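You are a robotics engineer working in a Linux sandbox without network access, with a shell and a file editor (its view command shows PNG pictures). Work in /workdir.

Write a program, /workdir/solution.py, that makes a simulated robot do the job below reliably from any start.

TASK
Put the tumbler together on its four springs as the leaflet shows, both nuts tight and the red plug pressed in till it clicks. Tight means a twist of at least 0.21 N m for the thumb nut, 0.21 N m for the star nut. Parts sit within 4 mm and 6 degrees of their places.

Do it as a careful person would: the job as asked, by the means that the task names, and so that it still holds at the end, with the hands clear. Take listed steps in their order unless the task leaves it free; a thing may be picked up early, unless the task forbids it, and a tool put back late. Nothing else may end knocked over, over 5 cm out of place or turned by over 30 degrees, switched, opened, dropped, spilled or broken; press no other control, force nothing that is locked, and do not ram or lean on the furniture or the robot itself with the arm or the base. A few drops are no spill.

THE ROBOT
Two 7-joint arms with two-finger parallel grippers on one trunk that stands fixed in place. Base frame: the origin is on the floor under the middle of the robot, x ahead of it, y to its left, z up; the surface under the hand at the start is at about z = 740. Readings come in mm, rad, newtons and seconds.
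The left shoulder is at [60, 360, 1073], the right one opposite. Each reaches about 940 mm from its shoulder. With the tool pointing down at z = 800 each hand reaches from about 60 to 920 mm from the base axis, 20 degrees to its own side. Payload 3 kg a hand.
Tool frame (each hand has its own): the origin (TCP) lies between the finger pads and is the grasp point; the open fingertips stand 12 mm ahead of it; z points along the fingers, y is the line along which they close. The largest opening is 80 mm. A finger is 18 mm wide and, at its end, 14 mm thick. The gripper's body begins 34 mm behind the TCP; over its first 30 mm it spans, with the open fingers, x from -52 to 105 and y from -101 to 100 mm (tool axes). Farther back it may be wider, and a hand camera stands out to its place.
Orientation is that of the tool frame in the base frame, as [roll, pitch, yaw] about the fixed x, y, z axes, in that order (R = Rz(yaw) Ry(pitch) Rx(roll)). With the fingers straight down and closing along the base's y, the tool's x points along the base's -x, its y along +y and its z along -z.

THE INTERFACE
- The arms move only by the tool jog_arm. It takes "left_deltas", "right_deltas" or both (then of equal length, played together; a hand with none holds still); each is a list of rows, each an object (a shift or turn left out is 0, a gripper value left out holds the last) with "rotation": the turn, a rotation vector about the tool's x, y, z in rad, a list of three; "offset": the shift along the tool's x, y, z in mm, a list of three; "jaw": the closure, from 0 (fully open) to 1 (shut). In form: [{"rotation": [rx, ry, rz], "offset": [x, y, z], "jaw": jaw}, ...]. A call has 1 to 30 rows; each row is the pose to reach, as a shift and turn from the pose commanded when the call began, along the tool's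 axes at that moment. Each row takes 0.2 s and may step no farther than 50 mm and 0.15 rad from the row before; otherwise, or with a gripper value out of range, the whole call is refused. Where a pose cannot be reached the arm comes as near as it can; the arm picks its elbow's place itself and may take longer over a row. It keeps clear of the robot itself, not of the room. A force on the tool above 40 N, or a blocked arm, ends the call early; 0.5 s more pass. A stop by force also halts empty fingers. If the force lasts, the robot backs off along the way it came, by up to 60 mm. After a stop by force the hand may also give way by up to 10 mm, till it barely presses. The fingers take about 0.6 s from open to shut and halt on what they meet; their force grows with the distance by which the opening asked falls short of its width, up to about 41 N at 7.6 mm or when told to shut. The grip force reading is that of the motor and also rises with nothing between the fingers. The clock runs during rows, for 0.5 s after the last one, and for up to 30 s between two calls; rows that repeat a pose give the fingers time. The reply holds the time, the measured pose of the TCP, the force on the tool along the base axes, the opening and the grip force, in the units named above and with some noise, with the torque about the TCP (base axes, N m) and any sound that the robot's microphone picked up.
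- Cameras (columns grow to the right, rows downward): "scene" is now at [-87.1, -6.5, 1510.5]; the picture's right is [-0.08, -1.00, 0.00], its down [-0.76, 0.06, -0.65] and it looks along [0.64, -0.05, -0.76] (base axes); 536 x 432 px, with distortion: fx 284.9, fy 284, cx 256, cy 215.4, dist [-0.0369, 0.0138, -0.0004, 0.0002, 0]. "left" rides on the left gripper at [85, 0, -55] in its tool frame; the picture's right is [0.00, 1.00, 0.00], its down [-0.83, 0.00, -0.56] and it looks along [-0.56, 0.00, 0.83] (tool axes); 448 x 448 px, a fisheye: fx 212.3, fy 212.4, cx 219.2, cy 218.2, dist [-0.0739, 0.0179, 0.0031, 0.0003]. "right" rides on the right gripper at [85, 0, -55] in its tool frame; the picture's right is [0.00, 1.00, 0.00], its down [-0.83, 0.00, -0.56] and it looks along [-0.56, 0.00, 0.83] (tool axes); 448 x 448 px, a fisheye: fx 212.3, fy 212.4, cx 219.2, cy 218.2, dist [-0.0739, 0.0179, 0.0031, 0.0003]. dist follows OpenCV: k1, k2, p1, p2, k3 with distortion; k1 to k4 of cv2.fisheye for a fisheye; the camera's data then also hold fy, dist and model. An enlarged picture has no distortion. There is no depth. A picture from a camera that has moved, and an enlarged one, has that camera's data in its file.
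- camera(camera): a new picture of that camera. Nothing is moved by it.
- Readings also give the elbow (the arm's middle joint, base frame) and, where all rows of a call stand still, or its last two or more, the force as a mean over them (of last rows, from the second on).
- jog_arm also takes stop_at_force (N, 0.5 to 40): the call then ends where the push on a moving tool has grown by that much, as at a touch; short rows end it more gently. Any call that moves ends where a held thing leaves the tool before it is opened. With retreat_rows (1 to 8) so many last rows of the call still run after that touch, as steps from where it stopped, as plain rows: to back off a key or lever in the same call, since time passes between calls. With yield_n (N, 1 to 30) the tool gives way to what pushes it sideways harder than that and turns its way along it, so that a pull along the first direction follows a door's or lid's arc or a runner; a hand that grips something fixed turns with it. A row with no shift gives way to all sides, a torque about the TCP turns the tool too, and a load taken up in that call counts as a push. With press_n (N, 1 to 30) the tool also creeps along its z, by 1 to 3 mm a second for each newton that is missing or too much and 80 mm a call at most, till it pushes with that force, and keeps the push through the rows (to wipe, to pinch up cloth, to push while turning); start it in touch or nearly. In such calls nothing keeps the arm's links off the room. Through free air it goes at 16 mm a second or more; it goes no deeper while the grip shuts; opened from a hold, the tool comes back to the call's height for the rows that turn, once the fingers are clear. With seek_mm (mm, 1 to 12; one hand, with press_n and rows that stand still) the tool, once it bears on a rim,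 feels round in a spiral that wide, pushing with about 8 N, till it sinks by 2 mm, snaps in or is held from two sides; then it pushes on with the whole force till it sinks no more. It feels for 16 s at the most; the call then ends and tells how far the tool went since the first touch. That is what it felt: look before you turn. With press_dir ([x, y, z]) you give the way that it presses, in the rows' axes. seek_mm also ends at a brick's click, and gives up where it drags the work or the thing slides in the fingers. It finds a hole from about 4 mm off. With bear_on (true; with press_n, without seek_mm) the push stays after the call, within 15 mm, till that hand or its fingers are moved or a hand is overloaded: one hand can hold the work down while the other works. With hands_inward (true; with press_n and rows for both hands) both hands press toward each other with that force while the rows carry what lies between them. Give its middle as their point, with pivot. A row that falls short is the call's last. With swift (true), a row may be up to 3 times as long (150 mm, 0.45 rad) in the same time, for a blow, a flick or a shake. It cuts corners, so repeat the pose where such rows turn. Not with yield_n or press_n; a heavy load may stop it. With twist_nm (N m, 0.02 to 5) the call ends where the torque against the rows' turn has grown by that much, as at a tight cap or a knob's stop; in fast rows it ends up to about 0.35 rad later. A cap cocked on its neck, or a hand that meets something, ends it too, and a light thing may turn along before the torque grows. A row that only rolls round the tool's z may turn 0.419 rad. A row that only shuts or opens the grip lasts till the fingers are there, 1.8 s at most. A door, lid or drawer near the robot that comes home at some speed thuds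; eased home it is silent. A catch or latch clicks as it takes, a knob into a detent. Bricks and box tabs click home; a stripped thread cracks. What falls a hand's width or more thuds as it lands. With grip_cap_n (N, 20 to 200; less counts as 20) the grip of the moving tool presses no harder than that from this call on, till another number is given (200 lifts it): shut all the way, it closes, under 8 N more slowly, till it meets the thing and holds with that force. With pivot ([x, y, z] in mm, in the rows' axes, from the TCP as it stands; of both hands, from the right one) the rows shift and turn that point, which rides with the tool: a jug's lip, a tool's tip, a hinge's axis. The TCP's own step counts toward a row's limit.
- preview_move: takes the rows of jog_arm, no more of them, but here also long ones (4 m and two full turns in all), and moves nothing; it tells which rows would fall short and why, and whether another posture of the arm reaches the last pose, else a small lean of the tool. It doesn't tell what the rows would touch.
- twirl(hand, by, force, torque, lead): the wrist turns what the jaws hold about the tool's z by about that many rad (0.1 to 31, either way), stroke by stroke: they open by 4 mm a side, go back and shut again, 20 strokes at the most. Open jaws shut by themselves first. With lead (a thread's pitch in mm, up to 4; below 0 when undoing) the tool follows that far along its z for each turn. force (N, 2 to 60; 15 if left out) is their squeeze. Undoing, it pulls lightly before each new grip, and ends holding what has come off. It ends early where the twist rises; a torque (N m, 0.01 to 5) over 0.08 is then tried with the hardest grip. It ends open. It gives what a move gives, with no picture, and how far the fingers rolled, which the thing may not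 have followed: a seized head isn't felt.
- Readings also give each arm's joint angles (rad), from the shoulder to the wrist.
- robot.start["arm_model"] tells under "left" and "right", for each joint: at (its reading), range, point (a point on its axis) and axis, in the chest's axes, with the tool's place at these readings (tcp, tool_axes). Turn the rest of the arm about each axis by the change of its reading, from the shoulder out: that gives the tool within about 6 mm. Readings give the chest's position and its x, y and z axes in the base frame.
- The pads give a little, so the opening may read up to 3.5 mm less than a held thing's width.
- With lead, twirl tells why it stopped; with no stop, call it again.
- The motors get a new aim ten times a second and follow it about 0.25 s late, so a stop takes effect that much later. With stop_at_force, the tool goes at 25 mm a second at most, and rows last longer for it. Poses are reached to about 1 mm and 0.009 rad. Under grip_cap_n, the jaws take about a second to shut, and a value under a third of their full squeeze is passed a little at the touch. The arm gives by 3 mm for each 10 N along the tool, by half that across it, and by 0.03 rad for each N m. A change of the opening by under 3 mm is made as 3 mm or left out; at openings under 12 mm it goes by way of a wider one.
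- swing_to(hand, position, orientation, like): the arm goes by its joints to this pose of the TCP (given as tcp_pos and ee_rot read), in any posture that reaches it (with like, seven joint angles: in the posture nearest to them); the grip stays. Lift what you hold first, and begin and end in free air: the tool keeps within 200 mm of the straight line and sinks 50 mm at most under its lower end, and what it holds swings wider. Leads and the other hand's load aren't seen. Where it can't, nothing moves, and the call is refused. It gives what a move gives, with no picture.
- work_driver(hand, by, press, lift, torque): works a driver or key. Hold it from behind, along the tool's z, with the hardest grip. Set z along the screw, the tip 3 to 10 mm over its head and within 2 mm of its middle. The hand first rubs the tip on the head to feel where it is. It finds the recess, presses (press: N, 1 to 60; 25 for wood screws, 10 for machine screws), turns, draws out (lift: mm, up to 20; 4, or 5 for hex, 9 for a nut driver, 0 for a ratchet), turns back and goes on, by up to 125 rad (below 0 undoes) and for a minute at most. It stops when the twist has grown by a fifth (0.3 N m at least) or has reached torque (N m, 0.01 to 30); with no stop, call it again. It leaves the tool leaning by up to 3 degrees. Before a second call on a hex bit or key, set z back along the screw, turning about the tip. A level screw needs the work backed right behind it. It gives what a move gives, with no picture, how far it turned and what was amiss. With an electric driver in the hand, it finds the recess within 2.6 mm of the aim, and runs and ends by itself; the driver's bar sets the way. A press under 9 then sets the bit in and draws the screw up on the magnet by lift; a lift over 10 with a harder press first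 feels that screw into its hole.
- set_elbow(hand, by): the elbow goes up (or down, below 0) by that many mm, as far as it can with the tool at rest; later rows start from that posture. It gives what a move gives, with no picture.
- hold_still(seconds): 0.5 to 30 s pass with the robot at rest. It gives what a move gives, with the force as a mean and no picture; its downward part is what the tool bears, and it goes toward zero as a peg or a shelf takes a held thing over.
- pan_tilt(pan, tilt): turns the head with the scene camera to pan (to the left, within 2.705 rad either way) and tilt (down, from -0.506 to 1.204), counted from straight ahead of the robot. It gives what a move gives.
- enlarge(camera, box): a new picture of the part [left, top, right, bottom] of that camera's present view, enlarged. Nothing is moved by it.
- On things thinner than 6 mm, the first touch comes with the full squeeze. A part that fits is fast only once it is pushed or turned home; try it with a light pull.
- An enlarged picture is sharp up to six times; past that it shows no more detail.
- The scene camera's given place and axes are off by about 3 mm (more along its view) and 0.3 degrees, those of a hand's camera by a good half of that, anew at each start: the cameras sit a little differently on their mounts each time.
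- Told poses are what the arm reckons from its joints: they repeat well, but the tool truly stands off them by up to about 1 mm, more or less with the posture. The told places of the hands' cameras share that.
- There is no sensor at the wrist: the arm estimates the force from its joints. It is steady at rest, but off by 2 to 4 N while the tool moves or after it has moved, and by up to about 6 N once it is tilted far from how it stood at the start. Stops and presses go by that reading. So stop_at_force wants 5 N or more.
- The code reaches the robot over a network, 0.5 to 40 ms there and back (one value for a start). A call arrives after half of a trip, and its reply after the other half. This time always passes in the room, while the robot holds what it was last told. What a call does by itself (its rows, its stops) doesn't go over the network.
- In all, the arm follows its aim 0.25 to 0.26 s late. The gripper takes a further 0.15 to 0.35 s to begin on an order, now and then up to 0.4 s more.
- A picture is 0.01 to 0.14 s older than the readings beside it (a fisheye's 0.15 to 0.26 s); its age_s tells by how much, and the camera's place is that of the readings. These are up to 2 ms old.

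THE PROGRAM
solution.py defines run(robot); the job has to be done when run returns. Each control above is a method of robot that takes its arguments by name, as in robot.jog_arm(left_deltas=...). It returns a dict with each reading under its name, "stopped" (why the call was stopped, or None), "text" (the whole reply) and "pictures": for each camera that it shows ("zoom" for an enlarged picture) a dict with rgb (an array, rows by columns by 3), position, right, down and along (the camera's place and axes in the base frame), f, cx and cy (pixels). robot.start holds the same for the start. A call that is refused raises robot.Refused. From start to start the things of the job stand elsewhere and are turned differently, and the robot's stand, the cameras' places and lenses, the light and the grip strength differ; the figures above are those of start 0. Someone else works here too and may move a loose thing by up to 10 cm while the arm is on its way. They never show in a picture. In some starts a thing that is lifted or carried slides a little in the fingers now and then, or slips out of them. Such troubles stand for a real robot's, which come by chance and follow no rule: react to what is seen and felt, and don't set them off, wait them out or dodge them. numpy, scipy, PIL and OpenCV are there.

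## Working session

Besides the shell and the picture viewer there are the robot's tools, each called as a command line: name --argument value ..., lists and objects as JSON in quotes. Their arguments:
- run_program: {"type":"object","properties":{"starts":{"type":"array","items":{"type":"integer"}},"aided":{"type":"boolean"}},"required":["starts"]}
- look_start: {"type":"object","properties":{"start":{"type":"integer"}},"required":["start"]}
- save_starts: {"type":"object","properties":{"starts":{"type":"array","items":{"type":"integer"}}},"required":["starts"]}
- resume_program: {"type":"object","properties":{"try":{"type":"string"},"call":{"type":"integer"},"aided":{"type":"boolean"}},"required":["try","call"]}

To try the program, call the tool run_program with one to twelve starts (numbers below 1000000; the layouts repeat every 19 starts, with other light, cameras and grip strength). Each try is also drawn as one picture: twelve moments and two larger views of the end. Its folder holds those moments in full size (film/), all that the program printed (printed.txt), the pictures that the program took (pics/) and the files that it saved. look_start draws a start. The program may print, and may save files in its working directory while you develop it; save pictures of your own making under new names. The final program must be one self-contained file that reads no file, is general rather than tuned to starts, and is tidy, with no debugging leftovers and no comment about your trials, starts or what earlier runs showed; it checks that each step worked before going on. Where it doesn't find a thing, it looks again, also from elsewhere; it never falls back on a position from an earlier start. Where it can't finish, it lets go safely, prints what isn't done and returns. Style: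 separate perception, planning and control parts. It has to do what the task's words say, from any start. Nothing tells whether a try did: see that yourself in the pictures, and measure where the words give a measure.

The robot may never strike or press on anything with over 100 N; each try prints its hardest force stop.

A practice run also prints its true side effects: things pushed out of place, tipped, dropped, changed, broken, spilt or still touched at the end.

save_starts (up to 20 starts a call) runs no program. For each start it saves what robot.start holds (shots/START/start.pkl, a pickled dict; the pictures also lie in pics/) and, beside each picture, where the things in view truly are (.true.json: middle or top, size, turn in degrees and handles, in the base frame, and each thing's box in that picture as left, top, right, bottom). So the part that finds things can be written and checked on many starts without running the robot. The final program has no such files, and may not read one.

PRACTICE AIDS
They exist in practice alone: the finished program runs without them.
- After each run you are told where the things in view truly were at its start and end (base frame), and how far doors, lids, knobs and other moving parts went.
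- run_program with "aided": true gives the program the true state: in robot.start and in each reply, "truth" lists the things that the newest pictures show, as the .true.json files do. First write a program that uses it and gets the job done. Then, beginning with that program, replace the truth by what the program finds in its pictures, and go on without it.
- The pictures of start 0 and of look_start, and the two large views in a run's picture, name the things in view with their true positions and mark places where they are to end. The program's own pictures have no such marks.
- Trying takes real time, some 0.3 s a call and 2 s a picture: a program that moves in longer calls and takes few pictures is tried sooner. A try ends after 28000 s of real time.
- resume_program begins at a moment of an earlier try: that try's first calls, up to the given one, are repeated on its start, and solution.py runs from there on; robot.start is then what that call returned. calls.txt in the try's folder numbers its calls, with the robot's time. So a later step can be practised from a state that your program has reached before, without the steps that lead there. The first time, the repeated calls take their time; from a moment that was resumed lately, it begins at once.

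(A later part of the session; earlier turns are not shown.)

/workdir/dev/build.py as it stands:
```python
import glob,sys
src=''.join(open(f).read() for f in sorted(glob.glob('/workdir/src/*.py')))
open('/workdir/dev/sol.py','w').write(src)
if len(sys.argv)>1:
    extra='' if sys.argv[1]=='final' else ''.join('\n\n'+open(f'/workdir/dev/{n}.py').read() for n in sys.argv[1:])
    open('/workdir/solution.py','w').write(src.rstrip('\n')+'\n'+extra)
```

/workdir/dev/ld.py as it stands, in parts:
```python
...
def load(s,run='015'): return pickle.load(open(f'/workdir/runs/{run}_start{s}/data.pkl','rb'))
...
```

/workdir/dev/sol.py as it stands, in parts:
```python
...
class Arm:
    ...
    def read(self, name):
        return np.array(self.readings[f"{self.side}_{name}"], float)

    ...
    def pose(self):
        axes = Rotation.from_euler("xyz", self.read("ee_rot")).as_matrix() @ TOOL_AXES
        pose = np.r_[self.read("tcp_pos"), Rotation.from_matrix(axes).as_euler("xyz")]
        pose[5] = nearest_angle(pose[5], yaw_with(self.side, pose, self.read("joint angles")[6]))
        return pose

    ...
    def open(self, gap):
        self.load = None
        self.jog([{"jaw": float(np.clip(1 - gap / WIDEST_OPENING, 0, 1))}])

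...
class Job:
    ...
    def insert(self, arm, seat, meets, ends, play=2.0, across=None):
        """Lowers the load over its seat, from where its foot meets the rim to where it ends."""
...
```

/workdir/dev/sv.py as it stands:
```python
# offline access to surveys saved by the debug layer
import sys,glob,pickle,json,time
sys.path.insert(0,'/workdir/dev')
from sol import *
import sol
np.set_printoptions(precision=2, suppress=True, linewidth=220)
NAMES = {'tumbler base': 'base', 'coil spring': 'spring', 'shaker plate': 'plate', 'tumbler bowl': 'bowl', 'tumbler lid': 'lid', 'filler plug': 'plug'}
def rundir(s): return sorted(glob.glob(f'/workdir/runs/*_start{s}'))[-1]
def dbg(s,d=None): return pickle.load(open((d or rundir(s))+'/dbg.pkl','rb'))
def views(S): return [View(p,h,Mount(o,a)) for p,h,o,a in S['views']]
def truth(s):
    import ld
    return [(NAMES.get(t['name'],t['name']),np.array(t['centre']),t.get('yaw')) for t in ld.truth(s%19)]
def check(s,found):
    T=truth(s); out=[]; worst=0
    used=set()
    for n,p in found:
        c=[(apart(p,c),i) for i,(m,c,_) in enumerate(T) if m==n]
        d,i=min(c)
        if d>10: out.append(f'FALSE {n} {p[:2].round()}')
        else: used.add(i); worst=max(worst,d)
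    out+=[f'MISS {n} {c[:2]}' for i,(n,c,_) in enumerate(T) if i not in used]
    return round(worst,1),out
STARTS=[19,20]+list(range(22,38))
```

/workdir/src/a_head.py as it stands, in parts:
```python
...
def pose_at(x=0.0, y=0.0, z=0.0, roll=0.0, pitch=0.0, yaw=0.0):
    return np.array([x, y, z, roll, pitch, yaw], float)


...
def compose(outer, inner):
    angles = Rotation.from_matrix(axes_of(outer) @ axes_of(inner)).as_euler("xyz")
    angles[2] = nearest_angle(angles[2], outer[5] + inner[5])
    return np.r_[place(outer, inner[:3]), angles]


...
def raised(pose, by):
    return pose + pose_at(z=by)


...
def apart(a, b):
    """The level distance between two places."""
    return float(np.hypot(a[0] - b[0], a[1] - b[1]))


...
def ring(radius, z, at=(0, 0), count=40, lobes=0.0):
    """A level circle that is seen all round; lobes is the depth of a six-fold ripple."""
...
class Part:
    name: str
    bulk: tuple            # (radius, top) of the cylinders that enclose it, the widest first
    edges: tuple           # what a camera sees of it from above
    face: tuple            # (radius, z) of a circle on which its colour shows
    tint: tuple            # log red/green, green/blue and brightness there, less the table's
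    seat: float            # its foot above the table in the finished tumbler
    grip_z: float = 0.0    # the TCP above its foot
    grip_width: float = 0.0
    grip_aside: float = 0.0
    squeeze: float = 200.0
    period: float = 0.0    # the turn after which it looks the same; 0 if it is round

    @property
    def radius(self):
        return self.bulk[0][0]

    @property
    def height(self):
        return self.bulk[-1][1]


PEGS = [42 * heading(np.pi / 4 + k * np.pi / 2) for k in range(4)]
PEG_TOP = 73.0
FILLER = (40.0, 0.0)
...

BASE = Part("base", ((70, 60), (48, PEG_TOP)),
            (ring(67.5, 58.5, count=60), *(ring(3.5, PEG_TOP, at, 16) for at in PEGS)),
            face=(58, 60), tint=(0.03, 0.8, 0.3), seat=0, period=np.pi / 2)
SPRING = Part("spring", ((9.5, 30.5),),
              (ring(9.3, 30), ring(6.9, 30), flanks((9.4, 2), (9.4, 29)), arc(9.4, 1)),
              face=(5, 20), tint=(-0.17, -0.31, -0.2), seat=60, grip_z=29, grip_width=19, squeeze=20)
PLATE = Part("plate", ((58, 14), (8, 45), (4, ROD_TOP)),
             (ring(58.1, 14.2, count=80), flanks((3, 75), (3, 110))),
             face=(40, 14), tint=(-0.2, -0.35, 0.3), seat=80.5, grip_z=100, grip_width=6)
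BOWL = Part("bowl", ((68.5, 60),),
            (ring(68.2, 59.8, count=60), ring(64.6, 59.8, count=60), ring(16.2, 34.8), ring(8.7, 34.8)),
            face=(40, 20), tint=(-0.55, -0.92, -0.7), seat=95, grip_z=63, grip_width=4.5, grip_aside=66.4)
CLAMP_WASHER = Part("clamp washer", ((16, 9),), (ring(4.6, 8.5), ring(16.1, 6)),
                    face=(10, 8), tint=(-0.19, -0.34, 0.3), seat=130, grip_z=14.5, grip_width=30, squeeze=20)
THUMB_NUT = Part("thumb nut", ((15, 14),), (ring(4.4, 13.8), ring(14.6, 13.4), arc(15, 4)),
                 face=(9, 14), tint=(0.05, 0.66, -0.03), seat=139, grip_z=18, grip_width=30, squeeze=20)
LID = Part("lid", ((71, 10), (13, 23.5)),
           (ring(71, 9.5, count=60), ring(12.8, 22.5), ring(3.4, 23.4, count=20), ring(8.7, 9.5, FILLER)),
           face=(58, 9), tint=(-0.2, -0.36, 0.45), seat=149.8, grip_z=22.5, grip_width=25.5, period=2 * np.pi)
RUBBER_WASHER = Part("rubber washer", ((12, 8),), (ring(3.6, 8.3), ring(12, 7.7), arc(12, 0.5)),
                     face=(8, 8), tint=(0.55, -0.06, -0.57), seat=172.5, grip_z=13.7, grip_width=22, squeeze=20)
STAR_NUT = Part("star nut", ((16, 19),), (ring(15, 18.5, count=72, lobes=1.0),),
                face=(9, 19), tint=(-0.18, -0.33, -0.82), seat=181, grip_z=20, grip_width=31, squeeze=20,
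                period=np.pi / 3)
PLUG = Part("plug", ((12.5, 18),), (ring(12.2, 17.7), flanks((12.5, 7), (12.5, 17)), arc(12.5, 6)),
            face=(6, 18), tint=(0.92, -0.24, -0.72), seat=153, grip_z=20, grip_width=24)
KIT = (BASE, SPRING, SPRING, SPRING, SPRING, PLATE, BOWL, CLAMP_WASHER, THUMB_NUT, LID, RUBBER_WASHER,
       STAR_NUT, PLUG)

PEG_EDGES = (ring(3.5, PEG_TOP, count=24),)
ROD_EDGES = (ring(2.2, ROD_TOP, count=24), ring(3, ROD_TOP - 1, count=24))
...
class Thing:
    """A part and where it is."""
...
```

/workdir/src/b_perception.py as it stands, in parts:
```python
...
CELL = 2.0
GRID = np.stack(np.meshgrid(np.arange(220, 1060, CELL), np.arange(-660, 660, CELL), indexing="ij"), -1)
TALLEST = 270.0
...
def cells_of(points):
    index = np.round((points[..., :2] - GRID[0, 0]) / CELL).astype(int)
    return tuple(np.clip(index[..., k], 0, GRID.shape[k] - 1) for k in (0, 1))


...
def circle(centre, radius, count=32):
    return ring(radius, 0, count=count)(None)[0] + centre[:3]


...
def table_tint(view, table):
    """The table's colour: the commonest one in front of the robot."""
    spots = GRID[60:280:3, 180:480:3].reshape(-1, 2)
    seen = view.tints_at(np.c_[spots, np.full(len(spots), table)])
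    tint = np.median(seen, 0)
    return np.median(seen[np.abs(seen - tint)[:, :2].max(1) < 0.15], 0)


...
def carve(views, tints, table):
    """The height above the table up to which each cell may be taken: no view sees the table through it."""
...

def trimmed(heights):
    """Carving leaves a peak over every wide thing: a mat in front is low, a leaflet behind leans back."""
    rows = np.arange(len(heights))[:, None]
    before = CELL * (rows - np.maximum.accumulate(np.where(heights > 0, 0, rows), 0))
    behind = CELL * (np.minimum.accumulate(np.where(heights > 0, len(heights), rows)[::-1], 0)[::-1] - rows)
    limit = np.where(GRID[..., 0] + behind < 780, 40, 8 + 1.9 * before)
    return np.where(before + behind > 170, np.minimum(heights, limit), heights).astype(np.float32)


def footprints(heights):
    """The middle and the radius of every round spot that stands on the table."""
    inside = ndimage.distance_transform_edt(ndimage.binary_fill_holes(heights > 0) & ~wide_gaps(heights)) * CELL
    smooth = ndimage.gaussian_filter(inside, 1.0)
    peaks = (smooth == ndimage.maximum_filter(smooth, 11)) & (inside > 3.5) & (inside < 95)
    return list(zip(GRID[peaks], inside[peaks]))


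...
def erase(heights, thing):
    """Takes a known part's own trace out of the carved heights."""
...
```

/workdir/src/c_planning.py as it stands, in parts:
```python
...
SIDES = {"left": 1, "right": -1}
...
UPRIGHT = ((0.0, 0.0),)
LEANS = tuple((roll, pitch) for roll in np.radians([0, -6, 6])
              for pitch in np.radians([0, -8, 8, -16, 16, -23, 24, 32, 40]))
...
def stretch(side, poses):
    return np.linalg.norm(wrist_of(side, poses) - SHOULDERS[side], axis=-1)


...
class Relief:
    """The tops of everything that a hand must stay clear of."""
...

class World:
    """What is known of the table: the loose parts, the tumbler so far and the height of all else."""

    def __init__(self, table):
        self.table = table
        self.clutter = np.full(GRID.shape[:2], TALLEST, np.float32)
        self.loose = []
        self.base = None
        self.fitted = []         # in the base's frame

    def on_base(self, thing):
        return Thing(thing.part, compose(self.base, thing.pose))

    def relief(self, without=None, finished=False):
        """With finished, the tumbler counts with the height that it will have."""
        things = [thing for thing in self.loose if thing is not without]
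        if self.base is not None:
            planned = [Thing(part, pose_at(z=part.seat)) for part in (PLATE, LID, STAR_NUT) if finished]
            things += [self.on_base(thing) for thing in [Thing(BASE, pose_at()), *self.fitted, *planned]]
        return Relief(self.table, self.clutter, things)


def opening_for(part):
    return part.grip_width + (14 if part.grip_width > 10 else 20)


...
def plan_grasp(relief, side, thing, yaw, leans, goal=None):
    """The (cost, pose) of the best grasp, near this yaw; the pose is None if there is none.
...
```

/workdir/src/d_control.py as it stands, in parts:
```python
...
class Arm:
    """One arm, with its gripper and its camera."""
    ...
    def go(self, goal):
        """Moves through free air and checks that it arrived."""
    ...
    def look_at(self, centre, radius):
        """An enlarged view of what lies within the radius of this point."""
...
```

```bash
cd /workdir; python - <<'EOF'
p='src/a_head.py'; s=open(p).read()
old=s[s.index("KIT = (BASE"):s.index("PEG_EDGES =")]
s=s.replace(old,"\n")
s=s.replace('''    seat: float            # its foot above the table in the finished tumbler
''','')
import re
seats=dict(re.findall(r'(\w+) = Part\(.*?seat=([\d.]+)',s,re.S)); print(seats)
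s=re.sub(r' seat=[\d.]+,','',s)
s=s.replace('BASE = Part("base", ((70, 60), (48, PEG_TOP)),','BASE = Part("base", ((70, 60),),')
s=s.rstrip('\n')+'''


# The leaflet's steps: each part with its seat in the base's frame.
STEPS = (*(Thing(SPRING, pose_at(*at, 60)) for at in PEGS), Thing(PLATE, pose_at(z=80.5)), Thing(BOWL, pose_at(z=95)),
         Thing(CLAMP_WASHER, pose_at(z=130)), Thing(THUMB_NUT, pose_at(z=139)), Thing(LID, pose_at(z=149.8)),
         Thing(RUBBER_WASHER, pose_at(z=172.5)), Thing(STAR_NUT, pose_at(z=181)), Thing(PLUG, pose_at(*FILLER, 153)))
TURN_OF = {step.part: k for k, step in enumerate(STEPS)}     # the last step that takes such a part


'''
s=s.replace('''PEG_EDGES =''','''PEG = Part("peg", ((6.5, PEG_TOP),), (ring(3.5, PEG_TOP, count=24),), face=(0, PEG_TOP), tint=(0, 0, 0))
PEG_EDGES =''')
open(p,'w').write(s)
p='src/c_planning.py'; s=open(p).read()
old=s[s.index("class World:"):s.index("def opening_for")]
new='''class World:
    """What is known of the table: the loose parts, the tumbler so far and the height of all else."""

    def __init__(self, table):
        self.table = table
        self.clutter = np.full(GRID.shape[:2], TALLEST, np.float32)
        self.loose = []
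        self.base = None
        self.done = 0            # the number of steps

    def on_base(self, thing):
        return Thing(thing.part, compose(self.base, thing.pose))

    def relief(self, without=None, stage=0):
        """The table as it is, or as it will be after more steps."""
        stage = max(stage, self.done)
        things = [thing for thing in self.loose if thing is not without and TURN_OF[thing.part] >= stage]
        if self.base is not None:
            pegs = [Thing(PEG, pose_at(*at)) for at in PEGS]
            things += [self.on_base(thing) for thing in [Thing(BASE, pose_at()), *pegs, *STEPS[:stage]]]
        return Relief(self.table, self.clutter, things)


'''
s=s.replace(old,new)
open(p,'w').write(s)
EOF
python dev/build.py; cat > /tmp/t6.py <<'EOF'
import sys; sys.path.insert(0,'/workdir/dev')
from sv import *
from multiprocessing import Pool
PARTS={p.name:p for p in TURN_OF}
def world(l):
    W=pickle.load(open(f'/tmp/W{l}.pkl','rb')); w=World(W['table']); w.clutter=W['H']; w.base=W['base']; w.loose=[Thing(PARTS[n],p) for n,p in W['loose']]
    S=[s for s in STARTS if s%19==l][0]; T=truth(S)
    for t in w.loose:
        _,c,y=min((x for x in T if x[0]==t.part.name),key=lambda x:apart(x[1],t.pose)); t.pose[:2]=c[:2]
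    _,c,y=[x for x in T if x[0]=='base'][0]; w.base[:2]=c[:2]; w.base[5]=np.radians(y)
    return w
def best(w,x,stage,leans,sides):
    r=w.relief(x,stage); return min([(*plan_grasp(r,sd,x,0,leans,w.base if x.part is LID and leans==UPRIGHT else None),sd) for sd in sides],key=lambda g:g[0])
def job(l):
    w=world(l); out=[]; fit_=[s for s in SIDES if stretch(s,pose_at(*w.base[:2],w.table+270))<700]
    for x in sorted(w.loose,key=lambda x:TURN_OF[x.part]):
        g=best(w,x,TURN_OF[x.part],UPRIGHT,fit_)
        if g[0]>5:
            G=[best(w,x,st,LEANS,SIDES) for st in sorted({0,min(4,TURN_OF[x.part]),TURN_OF[x.part]})]
            out.append(f"   {x.part.name} {x.pose[:2]} up {g[0]:.1f} lean "+' | '.join(f"{c:.1f} {sd[0]} {np.degrees(p[3:]).round()}" if p is not None else 'none' for c,p,sd in G))
    return f'L{l} base {w.base[:2]} {fit_}\n'+'\n'.join(out)
if __name__=='__main__':
  with Pool(2) as P: print('\n'.join(P.map(job,[l for l in range(19) if l!=2])))
EOF
time python /tmp/t6.py
```

```text
{'BASE': '0', 'SPRING': '60', 'PLATE': '80.5', 'BOWL': '95', 'CLAMP_WASHER': '130', 'THUMB_NUT': '139', 'LID': '149.8', 'RUBBER_WASHER': '172.5', 'STAR_NUT': '181', 'PLUG': '153'}
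L0 base [539. -16.] ['left', 'right']
   spring [ 669. -228.] up inf lean 5.7 r [ 0. 40. -5.] | 5.7 r [ 0. 40. -5.]
   spring [ 641. -326.] up inf lean none | none
   clamp washer [ 664. -106.] up inf lean 4.0 l [   0.    0. -220.] | 4.0 l [   0.    0. -220.] | 4.6 r [  6.   8. 135.]
   thumb nut [ 671. -166.] up inf lean 4.2 r [ 0. 24. 65.] | 4.2 r [ 0. 24. 65.] | 4.2 r [ 0. 24. 60.]
   rubber washer [730. -86.] up inf lean 3.3 r [0. 0. 0.] | 3.3 r [0. 0. 0.] | 3.7 r [0. 8. 0.]
   star nut [ 768. -335.] up inf lean 7.1 r [-6. 32. 50.] | 7.1 r [-6. 32. 50.] | 7.1 r [-6. 32. 50.]
L1 base [629. -15.] ['left', 'right']
   spring [753.   9.] up inf lean none | none
   spring [ 701. -129.] up inf lean 6.6 r [ 0.  8. 90.] | 6.6 r [ 0.  8. 90.]
   spring [ 724. -299.] up inf lean 4.7 r [ 0. 32. 40.] | 4.7 r [ 0. 32. 40.]
   spring [753. -59.] up inf lean 7.1 r [ 6.  0. 15.] | 7.1 r [ 6.  0. 15.]
   clamp washer [ 600. -140.] up inf lean 4.5 l [   0.   24. -140.] | 4.5 l [   0.   24. -140.] | 5.5 l [ 6. -8. 45.]
   thumb nut [ 724. -188.] up inf lean 5.3 r [ 0. 24. -5.] | 5.3 r [ 0. 24. -5.] | 5.3 r [ 0. 24. -5.]
   rubber washer [ 896. -277.] up inf lean none | none | none
   star nut [ 634. -248.] up inf lean 5.0 l [   0.   24. -220.] | 5.0 l [   0.   24. -220.] | 5.1 l [   0.   32. -210.]
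L3 base [690.  25.] ['left', 'right']
   spring [854.  78.] up inf lean none | none
   spring [ 765. -336.] up inf lean none | none
   spring [554.  99.] up inf lean none | none
   spring [ 842. -135.] up inf lean none | none
   bowl [602. 237.] up inf lean 3.9 l [  0.  24. -20.] | 3.9 l [  0.  24. -20.] | 3.9 l [  0.  24. -20.]
   clamp washer [788. -87.] up inf lean 6.8 r [  6.  16. 135.] | 6.8 r [  6.  16. 135.] | none
   thumb nut [837.  25.] up inf lean none | none | none
   lid [ 638. -151.] up inf lean 3.9 l [ 0.  8. 55.] | 3.9 l [ 0.  8. 55.] | 3.9 l [ 0.  8. 55.]
   rubber washer [ 834. -182.] up inf lean none | none | none
   star nut [ 765. -214.] up inf lean none | none | none
   plug [449. -81.] up inf lean none | none | none
L4 base [612.  -7.] ['left', 'right']
   spring [762. -32.] up inf lean none | none
   clamp washer [ 716. -170.] up inf lean 4.3 r [ 0. 24.  0.] | 4.3 r [ 0. 24.  0.] | 4.3 r [ 0. 24.  0.]
   thumb nut [ 698. -292.] up inf lean 4.5 r [ 0. 32.  0.] | 4.5 r [ 0. 32.  0.] | 4.5 r [ 0. 32.  0.]
   lid [ 581. -249.] up inf lean 4.1 l [  0. -16. -50.] | 4.1 l [  0. -16. -50.] | 4.1 l [  0. -16. -50.]
   rubber washer [ 801. -339.] up inf lean none | none | none
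   star nut [ 847. -279.] up inf lean none | none | none
L5 base [679.  74.] ['left', 'right']
   spring [462. 177.] up inf lean none | none
   spring [488.  57.] up inf lean none | none
   spring [846.  16.] up inf lean none | none
   spring [793.  49.] up inf lean 10.0 l [  -6.    0. -210.] | 10.0 l [  -6.    0. -210.]
   clamp washer [568. -11.] up inf lean none | none | none
   thumb nut [551.  97.] up inf lean none | none | none
   lid [ 598. -132.] up inf lean 4.0 r [ 0. 24.  5.] | 4.0 r [ 0. 24.  5.] | 4.0 r [ 0. 24.  5.]
   plug [799. -59.] up inf lean 4.2 r [ 0. -8.  0.] | 4.0 r [  0. -16.  -5.] | 4.6 r [ 6. -8. -5.]
L6 base [576.  53.] ['left', 'right']
   spring [ 695. -288.] up inf lean 7.4 r [  6.   8. 190.] | 7.4 r [  6.   8. 190.]
   thumb nut [759. -76.] up 6.3 lean 4.5 r [ 0. -8.  0.] | 3.8 r [  0. -16. -10.] | 3.8 r [  0. -16. -10.]
   star nut [ 797. -244.] up inf lean 6.9 r [  0. -16. -65.] | 5.7 r [  6. -16. -75.] | 5.7 r [  6. -16. -75.]
L7 base [555.  89.] ['left', 'right']
   thumb nut [694.  31.] up inf lean 3.7 r [  0.   0. 125.] | 3.7 r [  0.   0. 125.] | 4.6 r [ 6.  8. 20.]
   plug [656. -30.] up inf lean 3.4 r [ 0.  0. 90.] | 3.4 r [ 0.  0. 90.] | 3.5 r [ 0.  8. -5.]
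L8 base [590.  25.] ['left', 'right']
   spring [761.  11.] up 7.5 lean 5.7 l [   0.   32. -170.] | 5.7 l [   0.   32. -170.]
   clamp washer [706. -21.] up inf lean 5.9 r [ -6. -16. 125.] | 5.9 r [ -6. -16. 125.] | 7.1 r [  0. -16. 130.]
L9 base [590. -75.] ['left', 'right']
   spring [720. -76.] up inf lean 4.0 r [  0.  16. -20.] | 5.8 r [  6.  24. -15.]
   spring [ 708. -271.] up inf lean 4.6 r [ 0. 32. 25.] | 4.6 r [ 0. 32. 25.]
   clamp washer [ 745. -215.] up inf lean 5.3 r [-6.  8.  0.] | 4.7 r [ -6. -23. -10.] | 5.3 r [-6.  8.  0.]
   thumb nut [ 615. -256.] up inf lean 4.4 l [  0. -23. -45.] | 4.4 l [  0. -23. -45.] | 7.4 l [  -6.   40. -185.]
   rubber washer [ 556. -243.] up inf lean 4.3 l [   0.    8. -240.] | 3.8 l [  0.  -8. -60.] | 4.2 l [  0. -16.  25.]
   star nut [ 801. -423.] up inf lean none | none | none
   plug [ 759. -359.] up inf lean 6.1 r [ 6. 24. 60.] | 5.2 r [ 0. 24. 45.] | 5.2 r [ 0. 24. 45.]
L10 base [640. -75.] ['left', 'right']
   spring [529. -27.] up inf lean none | none
   spring [ 796. -216.] up inf lean 5.5 r [  0.  32. 145.] | 5.5 r [  0.  32. 145.]
   spring [ 791. -270.] up inf lean 6.6 r [-6. 16. 35.] | 6.6 r [-6. 16. 35.]
   spring [ 574. -295.] up inf lean 4.5 r [ 0. 40. 50.] | 4.5 r [ 0. 40. 50.]
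   clamp washer [ 857. -347.] up inf lean 8.8 r [-6.  0. 40.] | 8.8 r [-6.  0. 40.] | 8.8 r [-6.  0. 40.]
   thumb nut [798. -49.] up inf lean none | none | none
   lid [ 427. -189.] up inf lean 4.8 l [ 0. 40.  0.] | 4.8 l [ 0. 40.  0.] | 6.7 l [  0.  40. -20.]
   rubber washer [ 586. -251.] up inf lean 5.0 l [  0. -16. -75.] | 5.0 l [ -6. -16. -65.] | 6.9 l [ 0. -8.  5.]
   star nut [ 797. -103.] up inf lean 7.4 r [-6. -8. 30.] | 7.4 r [-6. -8. 30.] | none
   plug [ 624. -193.] up inf lean 8.3 l [   6.   24. -125.] | 10.3 l [   6.   24. -125.] | none
L11 base [685.  36.] ['left', 'right']
   spring [819.  73.] up inf lean none | none
   spring [ 747. -165.] up inf lean 4.0 r [ 0. 16.  0.] | 4.0 r [ 0. 16.  0.]
   spring [ 806. -114.] up inf lean 3.8 r [  0.  -8. -20.] | 3.8 r [  0.  -8. -20.]
   bowl [624. 236.] up inf lean 3.4 l [ 0.  8. 45.] | 3.4 l [ 0.  8. 45.] | 3.4 l [ 0.  8. 45.]
   clamp washer [ 767. -323.] up inf lean 7.8 r [  6.  -8. 180.] | 7.8 r [  6.  -8. 180.] | 7.8 r [  6.  -8. 180.]
   thumb nut [ 624. -125.] up inf lean 3.7 l [ 0.  8. 25.] | 3.7 l [ 0.  8. 25.] | 4.6 l [ 0.  8. 30.]
   lid [ 492. -144.] up inf lean 4.9 l [ 0. 40.  0.] | 4.9 l [ 0. 40.  0.] | 5.8 l [ 0. 40. -5.]
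   rubber washer [697. -74.] up inf lean 6.6 r [  6.  40. -35.] | 6.6 r [  6.  40. -35.] | none
   star nut [796. -40.] up inf lean 8.2 r [ -6.   8. 145.] | 8.2 r [ -6.   8. 145.] | none
L12 base [606. -46.] ['left', 'right']
   spring [715. -41.] up inf lean 4.9 r [  0.  16. -20.] | 7.4 r [  6.   0. 145.]
   clamp washer [ 779. -369.] up inf lean none | none | none
   rubber washer [634.  80.] up inf lean 4.3 l [  0.  -8. -70.] | 4.3 l [  0.  -8. -70.] | 3.7 l [  0. -16. -70.]
   star nut [ 685. -216.] up inf lean 3.8 r [ 0. 16. 20.] | 3.8 r [ 0. 16.  0.] | 3.8 r [ 0. 16.  0.]
   plug [ 568. -340.] up inf lean none | none | none
L13 base [590.  25.] ['left', 'right']
   spring [599. 168.] up inf lean 4.7 l [ -6.   0. -60.] | 4.7 l [ -6.   0. -60.]
   spring [ 732. -103.] up inf lean 4.9 l [  0. -16. -15.] | 4.9 l [  0. -16. -15.]
   clamp washer [ 698. -227.] up inf lean 5.5 r [ -6.  32. -15.] | 5.5 r [ -6.  32. -15.] | 5.5 r [ -6.  32. -15.]
   rubber washer [ 654. -165.] up inf lean 3.8 l [  0.  -8. -30.] | 3.8 l [  0.  -8. -30.] | 4.9 l [   0.   32. -155.]
   star nut [719. -51.] up inf lean 4.8 r [  0.   8. 140.] | 4.8 r [  0.   8. 140.] | 6.1 r [ 6. 16. 15.]
   plug [481. -13.] up inf lean 3.4 r [  0. -23.   0.] | 3.4 r [  0. -23.   0.] | 4.2 r [  0. -23.   0.]
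L14 base [584. -42.] ['left', 'right']
   spring [ 652. -152.] up 6.0 lean 3.7 r [  0.  16. -25.] | 3.7 r [  0.  16. -25.]
   clamp washer [698. -29.] up inf lean 6.1 l [-6. 24. 35.] | 6.5 r [  6.  32. -30.] | 9.9 l [  -6.  -16. -140.]
   thumb nut [ 571. -153.] up inf lean 5.2 l [   0.   40. -125.] | 5.2 l [   0.   40. -125.] | none
   star nut [ 755. -362.] up inf lean 7.6 r [ -6. -16. -70.] | 7.6 r [ -6. -16. -70.] | 7.6 r [ -6. -16. -70.]
   plug [ 718. -250.] up inf lean 3.5 r [0. 8. 0.] | 3.5 r [0. 8. 0.] | 3.5 r [0. 8. 0.]
L15 base [ 580. -130.] ['left', 'right']
   spring [ 713. -157.] up 6.1 lean 4.0 r [ 0. 16. 25.] | 4.4 r [ 0.  8. 25.]
   spring [588. -29.] up inf lean 5.0 r [  0.  24. 110.] | 5.4 l [ -6. -16. -75.]
   spring [ 756. -121.] up 6.2 lean 6.2 r [0. 0. 0.] | 6.2 r [0. 0. 0.]
   clamp washer [ 837. -428.] up inf lean none | none | none
   thumb nut [ 704. -309.] up inf lean 4.7 r [  0.  16. 120.] | 3.6 r [  0. -16. -45.] | 3.8 r [ 0. 16. 20.]
   lid [ 575. -331.] up inf lean 3.5 r [  0. -23. -55.] | 3.5 r [  0. -23. -55.] | 3.7 r [  0.  24. 115.]
   star nut [ 739. -378.] up inf lean 4.3 r [ 0. 24.  0.] | 4.3 r [ 0. 24.  0.] | 4.3 r [ 0. 24.  0.]
   plug [728. -73.] up inf lean 4.2 r [  0.   0. -20.] | 4.2 r [  0.   0. -20.] | none
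L16 base [ 594. -102.] ['left', 'right']
   spring [ 691. -278.] up inf lean 7.3 r [  0.  32. 105.] | 7.3 r [  0.  32. 105.]
   spring [ 705. -221.] up inf lean 3.9 r [  0.  16. 130.] | 3.9 r [  0.  16. 130.]
   thumb nut [ 748. -283.] up inf lean none | none | none
   rubber washer [753. -96.] up inf lean 7.6 r [  0.  32. 155.] | 7.6 r [  0.  32. 155.] | none
   star nut [ 781. -363.] up inf lean 6.1 r [-6. 24. 50.] | 6.1 r [-6. 24. 50.] | 6.1 r [-6. 24. 50.]
   plug [ 477. -130.] up inf lean 3.1 r [  0. -23.   0.] | 3.1 r [  0. -23.   0.] | 3.1 r [  0. -23.   0.]
L17 base [597. -19.] ['left', 'right']
   spring [725. -19.] up inf lean 5.7 r [  6.  16. -30.] | 7.2 r [ -6.   0. -35.]
   spring [ 763. -194.] up inf lean none | none
   clamp washer [ 713. -350.] up inf lean none | none | none
   rubber washer [768. -47.] up inf lean none | 8.5 r [ -6.  32. 150.] | none
   star nut [ 592. -256.] up inf lean 4.4 l [  0. -23. -65.] | 4.2 l [  0. -16. -70.] | 5.1 l [  0. -23. -35.]
   plug [ 725. -132.] up inf lean 4.3 r [  0.  24. 140.] | 4.0 r [ 0. 16.  0.] | 4.0 r [ 0. 16.  0.]
L18 base [591.  45.] ['left', 'right']

real	1m2.859s
user	1m39.919s
sys	0m13.889s
```

```bash
cd /workdir; python - <<'EOF'
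p='src/b_perception.py'; s=open(p).read()
old=s[s.index("def trimmed"):s.index("def footprints")]
new='''def trimmed(heights):
    """Carving leaves a peak over every wide thing: a mat or floor in front is low, a leaflet behind leans back."""
    rows = np.arange(len(heights))[:, None]
    before = CELL * (rows - np.maximum.accumulate(np.where(heights > 0, -len(heights), rows), 0))
    behind = CELL * (np.minimum.accumulate(np.where(heights > 0, len(heights), rows)[::-1], 0)[::-1] - rows)
    limit = np.where(GRID[..., 0] + behind < 780, 40, 8 + 1.9 * before)
    return np.where(before + behind > 170, np.minimum(heights, limit), heights).astype(np.float32)


'''
s=s.replace(old,new); open(p,'w').write(s)
EOF
python dev/build.py; cat > /tmp/t7.py <<'EOF'
import sys; sys.path.insert(0,'/workdir/dev')
from sv import *
tiles=[]
for l in range(19):
    if l==2: continue
    W=pickle.load(open(f'/tmp/W{l}.pkl','rb')); s=[s for s in STARTS if s%19==l][0]
    S=dbg(s)['surveys'][1]; V=views(S); tn=[table_tint(v,S['table']) for v in V]; H=carve(V,tn,S['table'])
    P={p.name:p for p in (BASE,*TURN_OF)}
    for n,p in W['loose']+[('base',W['base'])]: erase(H,Thing(P[n],p))
    W['H']=H; pickle.dump(W,open(f'/tmp/W{l}.pkl','wb'))
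    im=cv2.applyColorMap(np.clip(H,0,255).astype(np.uint8),cv2.COLORMAP_TURBO)
    for n,p in W['loose']+[('base',W['base'])]:
        i,j=cells_of(p); cv2.circle(im,(int(j),int(i)),int(P[n].radius/2),(255,255,255),1)
    im=im[::-1,::-1].copy(); cv2.putText(im,f'{l}',(300,405),0,.8,(255,255,255),2); tiles.append(cv2.resize(im,None,fx=.65,fy=.65,interpolation=cv2.INTER_AREA))
tiles+=[tiles[0]*0]*2
cv2.imwrite('/tmp/a.png',np.vstack([np.hstack(tiles[i:i+4]) for i in range(0,20,4)]))
EOF
python /tmp/t7.py
```

```text
(no output)
```

View /tmp/a.png

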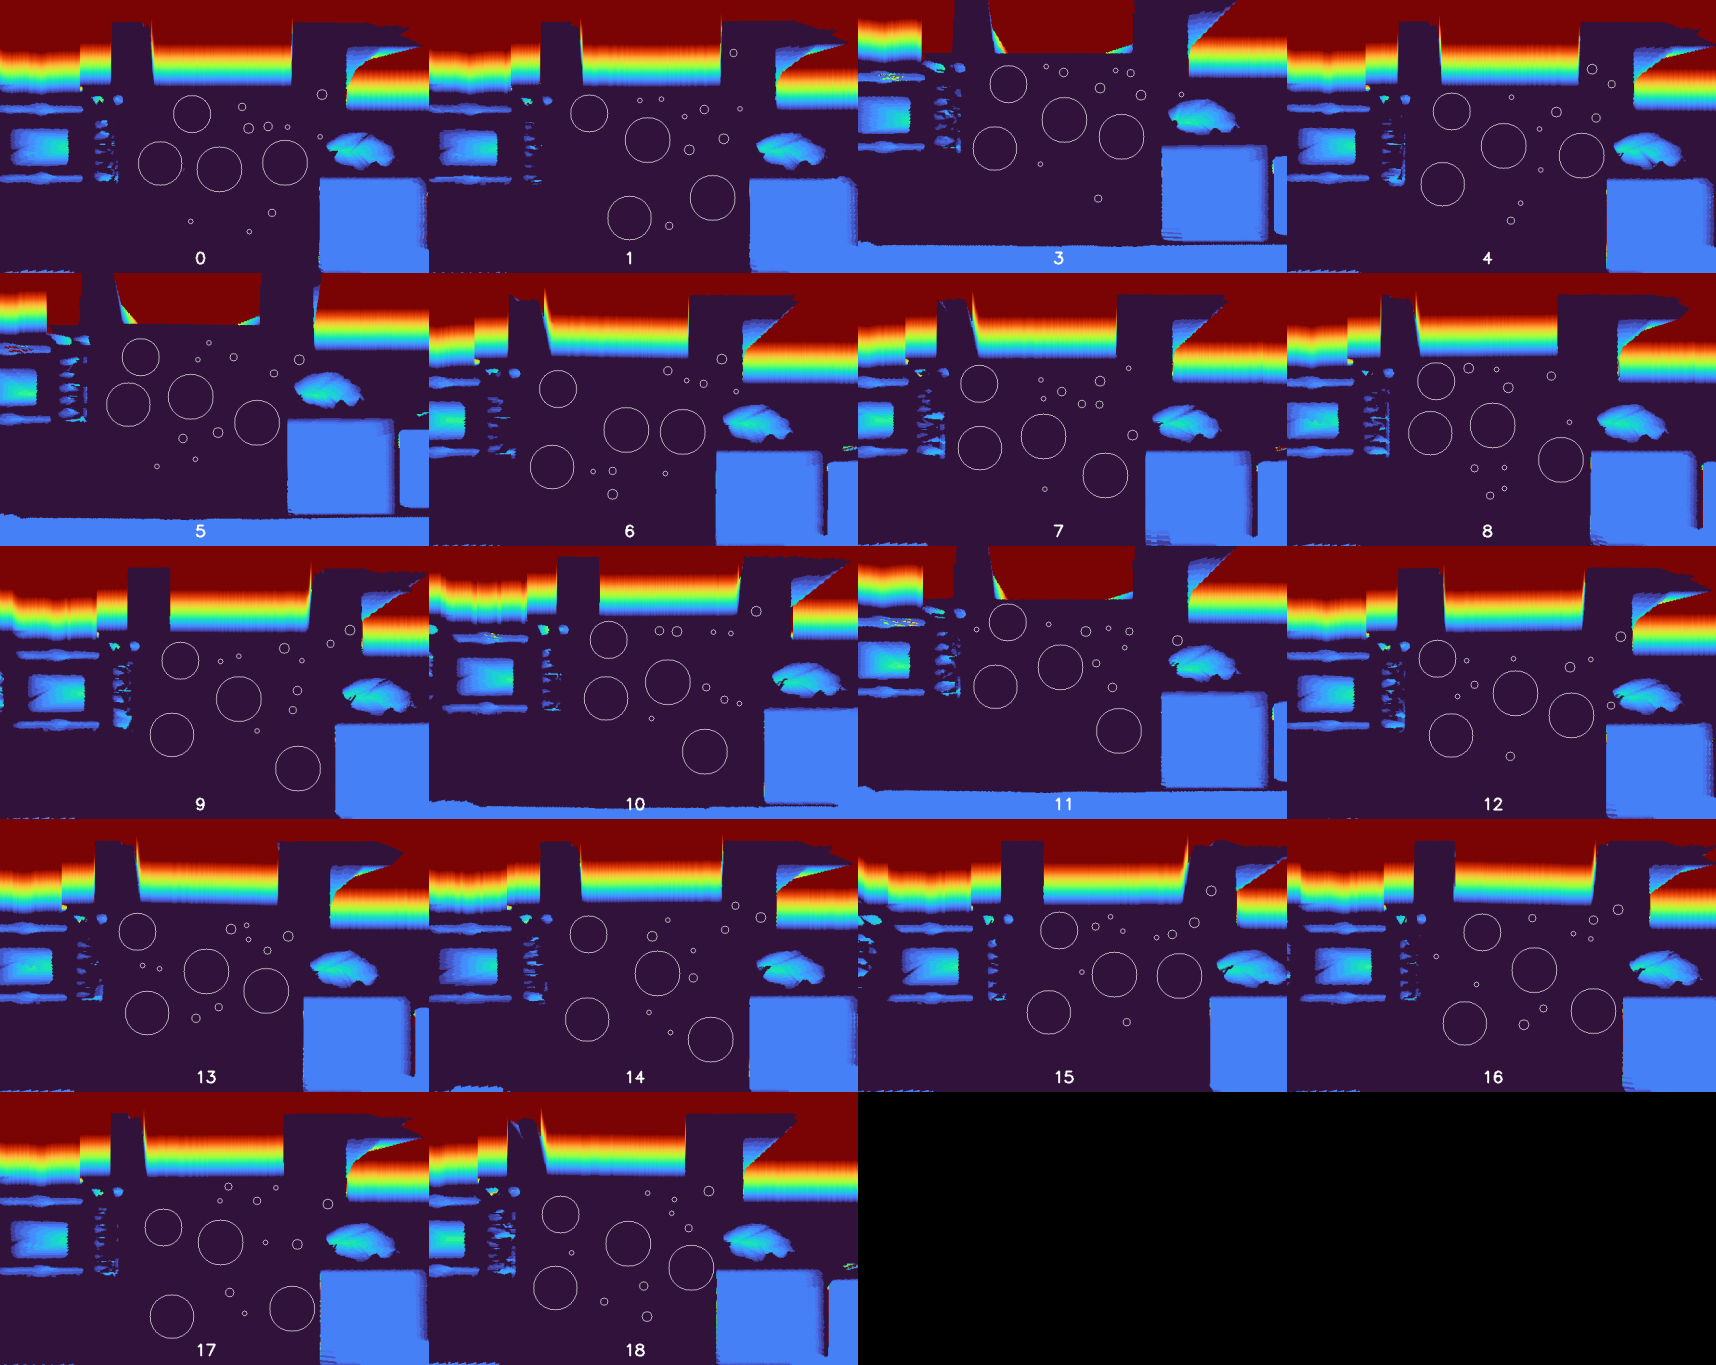

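```bash
cd /workdir; python - <<'EOF'
p='src/b_perception.py'; s=open(p).read()
old=s[s.index("def trimmed"):s.index("def footprints")]
new='''def trimmed(heights):
    """Carving leaves a peak over every wide thing: a mat or floor in front is low, a leaflet behind leans back."""
    rows, beyond = np.arange(len(heights))[:, None], 2 * len(heights)
    before = CELL * (rows - np.maximum.accumulate(np.where(heights > 0, -beyond, rows), 0))
    behind = CELL * (np.minimum.accumulate(np.where(heights > 0, beyond, rows)[::-1], 0)[::-1] - rows)
    wide = before + behind > 170
    low = ndimage.maximum_filter(wide & (GRID[..., 0] + behind < 780), 9)
    return np.minimum(heights, np.select([low, wide], [40, 8 + 1.9 * before], TALLEST)).astype(np.float32)


'''
s=s.replace(old,new); open(p,'w').write(s)
EOF
python dev/build.py; python /tmp/t7.py; time python /tmp/t6.py
```

```text
L0 base [539. -16.] ['left', 'right']
   spring [ 641. -326.] up inf lean 4.7 r [ 0. 40. 45.] | 4.7 r [ 0. 40. 45.]
   clamp washer [ 664. -106.] up inf lean 3.4 r [  0.   0. 135.] | 3.4 r [  0.   0. 135.] | 3.7 r [  0.  -8. 135.]
   rubber washer [730. -86.] up inf lean 3.3 r [0. 0. 0.] | 3.3 r [0. 0. 0.] | 3.7 r [0. 8. 0.]
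   star nut [ 768. -335.] up inf lean 3.7 r [  0.  -8. -65.] | 3.7 r [  0.  -8. -65.] | 3.7 r [  0.  -8. -65.]
L1 base [629. -15.] ['left', 'right']
   spring [753.   9.] up inf lean none | none
   spring [753. -59.] up inf lean 7.1 r [ 6.  0. 15.] | 7.1 r [ 6.  0. 15.]
   clamp washer [ 600. -140.] up 5.8 lean 3.5 r [  0. -16.  70.] | 3.5 r [  0. -16.  70.] | 3.5 r [  0. -16.  70.]
   rubber washer [ 896. -277.] up inf lean none | none | none
L3 base [690.  25.] ['left', 'right']
   spring [854.  78.] up inf lean 6.7 l [   6.   32. -160.] | 7.3 l [   0.   32. -155.]
   spring [ 765. -336.] up inf lean none | none
   spring [ 842. -135.] up inf lean 4.9 r [  0. -16.  20.] | 4.9 r [  0. -16.  20.]
   clamp washer [788. -87.] up inf lean 4.1 r [  0.   8. 135.] | 4.0 r [ 0. -8. 90.] | 4.9 r [ -6.  -8. 120.]
   thumb nut [837.  25.] up inf lean none | none | none
   rubber washer [ 834. -182.] up inf lean 4.1 r [ 0. -8. 40.] | 3.7 r [ 0. -8.  5.] | 3.7 r [ 0. -8.  5.]
L4 base [612.  -7.] ['left', 'right']
   spring [762. -32.] up inf lean none | none
   rubber washer [ 801. -339.] up inf lean 5.7 r [  6. -16. -70.] | 5.7 r [  6. -16. -70.] | 5.7 r [  6. -16. -70.]
   star nut [ 847. -279.] up inf lean none | none | none
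L5 base [679.  74.] ['left', 'right']
   spring [846.  16.] up inf lean 7.8 l [   0.   24. -195.] | 7.8 l [   0.   24. -195.]
   spring [793.  49.] up inf lean 7.2 l [   6.    0. -175.] | 7.2 l [   6.    0. -175.]
   plug [799. -59.] up inf lean 4.2 r [ 0. -8.  0.] | 4.0 r [  0. -16.  -5.] | 4.2 r [  0. -16.  75.]
L6 base [576.  53.] ['left', 'right']
   spring [ 695. -288.] up inf lean 7.4 r [  6.   8. 190.] | 7.4 r [  6.   8. 190.]
   thumb nut [759. -76.] up 6.3 lean 4.5 r [ 0. -8.  0.] | 3.8 r [  0. -16. -10.] | 3.8 r [  0. -16. -10.]
   star nut [ 797. -244.] up inf lean 6.9 r [  0. -16. -65.] | 5.7 r [  6. -16. -75.] | 5.7 r [  6. -16. -75.]
L7 base [555.  89.] ['left', 'right']
   thumb nut [694.  31.] up inf lean 3.7 r [  0.   0. 125.] | 3.7 r [  0.   0. 125.] | 4.6 r [ 6.  8. 20.]
   plug [656. -30.] up inf lean 3.4 r [ 0.  0. 90.] | 3.4 r [ 0.  0. 90.] | 3.5 r [ 0.  8. -5.]
L8 base [590.  25.] ['left', 'right']
   spring [761.  11.] up 7.5 lean 5.7 l [   0.   32. -170.] | 5.7 l [   0.   32. -170.]
   clamp washer [706. -21.] up inf lean 5.9 r [ -6. -16. 125.] | 5.9 r [ -6. -16. 125.] | 7.1 r [  0. -16. 130.]
L9 base [590. -75.] ['left', 'right']
   spring [720. -76.] up inf lean 4.0 r [  0.  16. -20.] | 5.8 r [  6.  24. -15.]
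   star nut [ 801. -423.] up inf lean none | none | none
L10 base [640. -75.] ['left', 'right']
   spring [529. -27.] up inf lean 4.2 r [  0.  32. 195.] | 4.3 r [  6. -23.   5.]
   spring [ 796. -216.] up 6.2 lean 5.3 r [-6. -8. 30.] | 5.3 r [-6. -8. 30.]
   clamp washer [ 857. -347.] up inf lean 5.5 r [-6. -8. 40.] | 5.5 r [-6. -8. 40.] | 5.5 r [-6. -8. 40.]
   thumb nut [798. -49.] up inf lean none | none | none
   star nut [ 797. -103.] up inf lean 7.4 r [-6. -8. 30.] | 7.4 r [-6. -8. 30.] | none
   plug [ 624. -193.] up inf lean 3.8 r [  0. -23.  90.] | 3.8 r [  0. -23.  90.] | 3.8 r [  0. -23.  75.]
L11 base [685.  36.] ['left', 'right']
   spring [819.  73.] up inf lean 6.7 l [   6.    8. -160.] | 6.7 l [   6.    8. -160.]
   spring [ 806. -114.] up inf lean 3.8 r [  0.  -8. -20.] | 3.8 r [  0.  -8. -20.]
   clamp washer [ 767. -323.] up inf lean 5.0 r [  0.  -8. 190.] | 5.0 r [  0.  -8. 190.] | 5.0 r [  0.  -8. 190.]
   rubber washer [697. -74.] up inf lean 4.7 r [  0. -16.  75.] | 4.1 r [  0. -23.  85.] | 5.9 r [ -6. -23. 100.]
   star nut [796. -40.] up inf lean 6.9 r [ -6.   0. 130.] | 6.9 r [ -6. -16. 105.] | 9.1 r [ -6. -23. 105.]
L12 base [606. -46.] ['left', 'right']
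   spring [715. -41.] up inf lean 4.9 r [  0.  16. -20.] | 7.4 r [  6.   0. 145.]
   clamp washer [ 779. -369.] up inf lean none | none | none
   rubber washer [634.  80.] up inf lean 4.3 l [  0.  -8. -70.] | 4.3 l [  0.  -8. -70.] | 3.7 l [  0. -16. -70.]
   plug [ 568. -340.] up inf lean none | none | none
L13 base [590.  25.] ['left', 'right']
   spring [599. 168.] up inf lean 4.7 l [ -6.   0. -60.] | 4.7 l [ -6.   0. -60.]
   star nut [719. -51.] up inf lean 4.8 r [  0.   8. 140.] | 4.7 r [ -6.   8. 140.] | 5.4 r [ 6.  8. 10.]
   plug [481. -13.] up inf lean 3.4 r [  0. -23.   0.] | 3.4 r [  0. -23.   0.] | 4.2 r [  0. -23.   0.]
L14 base [584. -42.] ['left', 'right']
   clamp washer [698. -29.] up inf lean 6.1 l [-6. 24. 35.] | 6.5 r [  6.  32. -30.] | 9.9 l [  -6.  -16. -140.]
   thumb nut [ 571. -153.] up inf lean 3.6 r [  0. -23.  75.] | 3.6 r [  0. -23.  75.] | 4.5 r [  0. -23.  70.]
   star nut [ 755. -362.] up inf lean 6.9 r [  0. -23. -50.] | 6.9 r [  0. -23. -50.] | 6.9 r [  0. -23. -50.]
L15 base [ 580. -130.] ['left', 'right']
   spring [ 713. -157.] up 6.1 lean 4.0 r [ 0. 16. 25.] | 4.4 r [ 0.  8. 25.]
   spring [588. -29.] up inf lean 5.0 r [  0.  24. 110.] | 5.4 l [ -6. -16. -75.]
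   spring [ 756. -121.] up 6.2 lean 6.2 r [0. 0. 0.] | 6.2 r [0. 0. 0.]
   clamp washer [ 837. -428.] up inf lean none | none | none
   plug [728. -73.] up inf lean 4.2 r [  0.   0. -20.] | 4.2 r [  0.   0. -20.] | none
L16 base [ 594. -102.] ['left', 'right']
   rubber washer [753. -96.] up inf lean 7.6 r [  0.  32. 155.] | 7.6 r [  0.  32. 155.] | none
   star nut [ 781. -363.] up inf lean 4.2 r [  6.   0. -70.] | 4.2 r [  6.   0. -70.] | 4.2 r [  6.   0. -70.]
   plug [ 477. -130.] up inf lean 3.1 r [  0. -23.   0.] | 3.1 r [  0. -23.   0.] | 3.1 r [  0. -23.   0.]
L17 base [597. -19.] ['left', 'right']
   spring [725. -19.] up inf lean 5.7 r [  6.  16. -30.] | 7.2 r [ -6.   0. -35.]
   clamp washer [ 713. -350.] up 6.0 lean 4.5 r [ 0. 32. 75.] | 4.5 r [ 0. 32. 75.] | 4.5 r [ 0. 32. 75.]
   rubber washer [768. -47.] up inf lean none | 8.5 r [ -6.  32. 150.] | none
   plug [ 725. -132.] up inf lean 3.2 r [0. 0. 0.] | 3.2 r [0. 0. 0.] | 3.6 r [0. 8. 0.]
L18 base [591.  45.] ['left', 'right']

real	0m36.898s
user	1m1.415s
sys	0m6.827s
```

```bash
cd /workdir; cp src/e_job.py /tmp/e_job_old.py; cat > /tmp/probe.py <<'EOF'

import pickle
def run(robot):
    l,r=Arm(robot,'left'),Arm(robot,'right')
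    out=[]
    l.go(pose_at(560,110,1060)); l.open(30)
    r.go(pose_at(560,-120,1060,yaw=np.pi/2)); r.go(pose_at(560,-120,1080,pitch=np.radians(-56),yaw=np.pi/2))
    for z,pitch in ((1000,0),(1000,-0.0001),(1100,0)):
        for yaw in ((0,-np.pi/2,-np.pi,np.pi/2) if pitch==0 and z==1000 else (-np.pi/4,) if pitch else (-np.pi,-np.pi/4,0)):
            l.go(pose_at(560,110,z,yaw=yaw))
            v=r.look_at(raised(l.pose,70),140); out.append((v.picture,v.hand,v.mount.origin,v.mount.axes,l.pose,l.gap))
    pickle.dump(out,open('hand.pkl','wb'))
EOF
cat src/a_head.py src/b_perception.py src/c_planning.py src/d_control.py /tmp/probe.py > solution.py
```

```text
(no output)
```

run_program --starts '[21]'

```text
start 21: the program ran to its end; ended at 51 s after 29 calls; force stops 0; side effects: none; picture: runs/020_start21/film.png
truly, at the start (base frame, mm): tumbler base middle [734.0, 64.0, 776.0], turned -78.0 degrees; coil spring middle [532.0, 112.0, 755.0], turned -140.0 degrees; coil spring middle [780.0, -67.0, 755.0], turned 85.0 degrees; coil spring middle [854.0, 81.0, 755.0], turned -39.0 degrees; coil spring middle [616.0, 103.0, 755.0], turned -2.0 degrees; shaker plate middle [792.0, 300.0, 796.0], turned 87.0 degrees; tumbler bowl middle [616.0, 263.0, 770.0], turned -35.0 degrees; clamp washer middle [528.0, -96.0, 744.0], turned 93.0 degrees; tumbler lid middle [655.0, -115.0, 751.0], turned -90.0 degrees; rubber washer middle [823.0, -183.0, 744.0], turned 13.0 degrees; thumb nut middle [832.0, -69.0, 747.0], turned -102.0 degrees; star nut middle [770.0, -248.0, 749.0], turned 49.0 degrees; filler plug middle [474.0, 129.0, 749.0], turned 171.0 degrees; copper fan pendant middle [605.0, 425.0, 770.0], turned -90.0 degrees;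 black fan pendant middle [641.0, 425.0, 770.0], turned -90.0 degrees; gold fan pendant middle [677.0, 425.0, 770.0], turned -90.0 degrees
truly, at the end (base frame, mm): tumbler base middle [734.0, 64.0, 776.0], turned -78.0 degrees; coil spring middle [532.0, 112.0, 755.0], turned -140.0 degrees; coil spring middle [780.0, -67.0, 755.0], turned 85.0 degrees; coil spring middle [854.0, 81.0, 755.0], turned -39.0 degrees; coil spring middle [616.0, 103.0, 755.0], turned -2.0 degrees; shaker plate middle [792.0, 300.0, 796.0], turned 87.0 degrees; tumbler bowl middle [616.0, 263.0, 770.0], turned -35.0 degrees; clamp washer middle [528.0, -96.0, 744.0], turned 93.0 degrees; tumbler lid middle [655.0, -115.0, 751.0], turned -90.0 degrees; rubber washer middle [823.0, -183.0, 744.0], turned 13.0 degrees; thumb nut middle [832.0, -69.0, 747.0], turned -102.0 degrees; star nut middle [770.0, -248.0, 749.0], turned 49.0 degrees; filler plug middle [474.0, 129.0, 749.0], turned 171.0 degrees; cloth middle [696.0, -367.0, 756.0], its own corners [[649.0, -460.0, 752.0], [700.0, -449.0, 755.0], [692.0, -260.0, 741.0], [630.0, -353.0, 741.0]], 28% lying open
```

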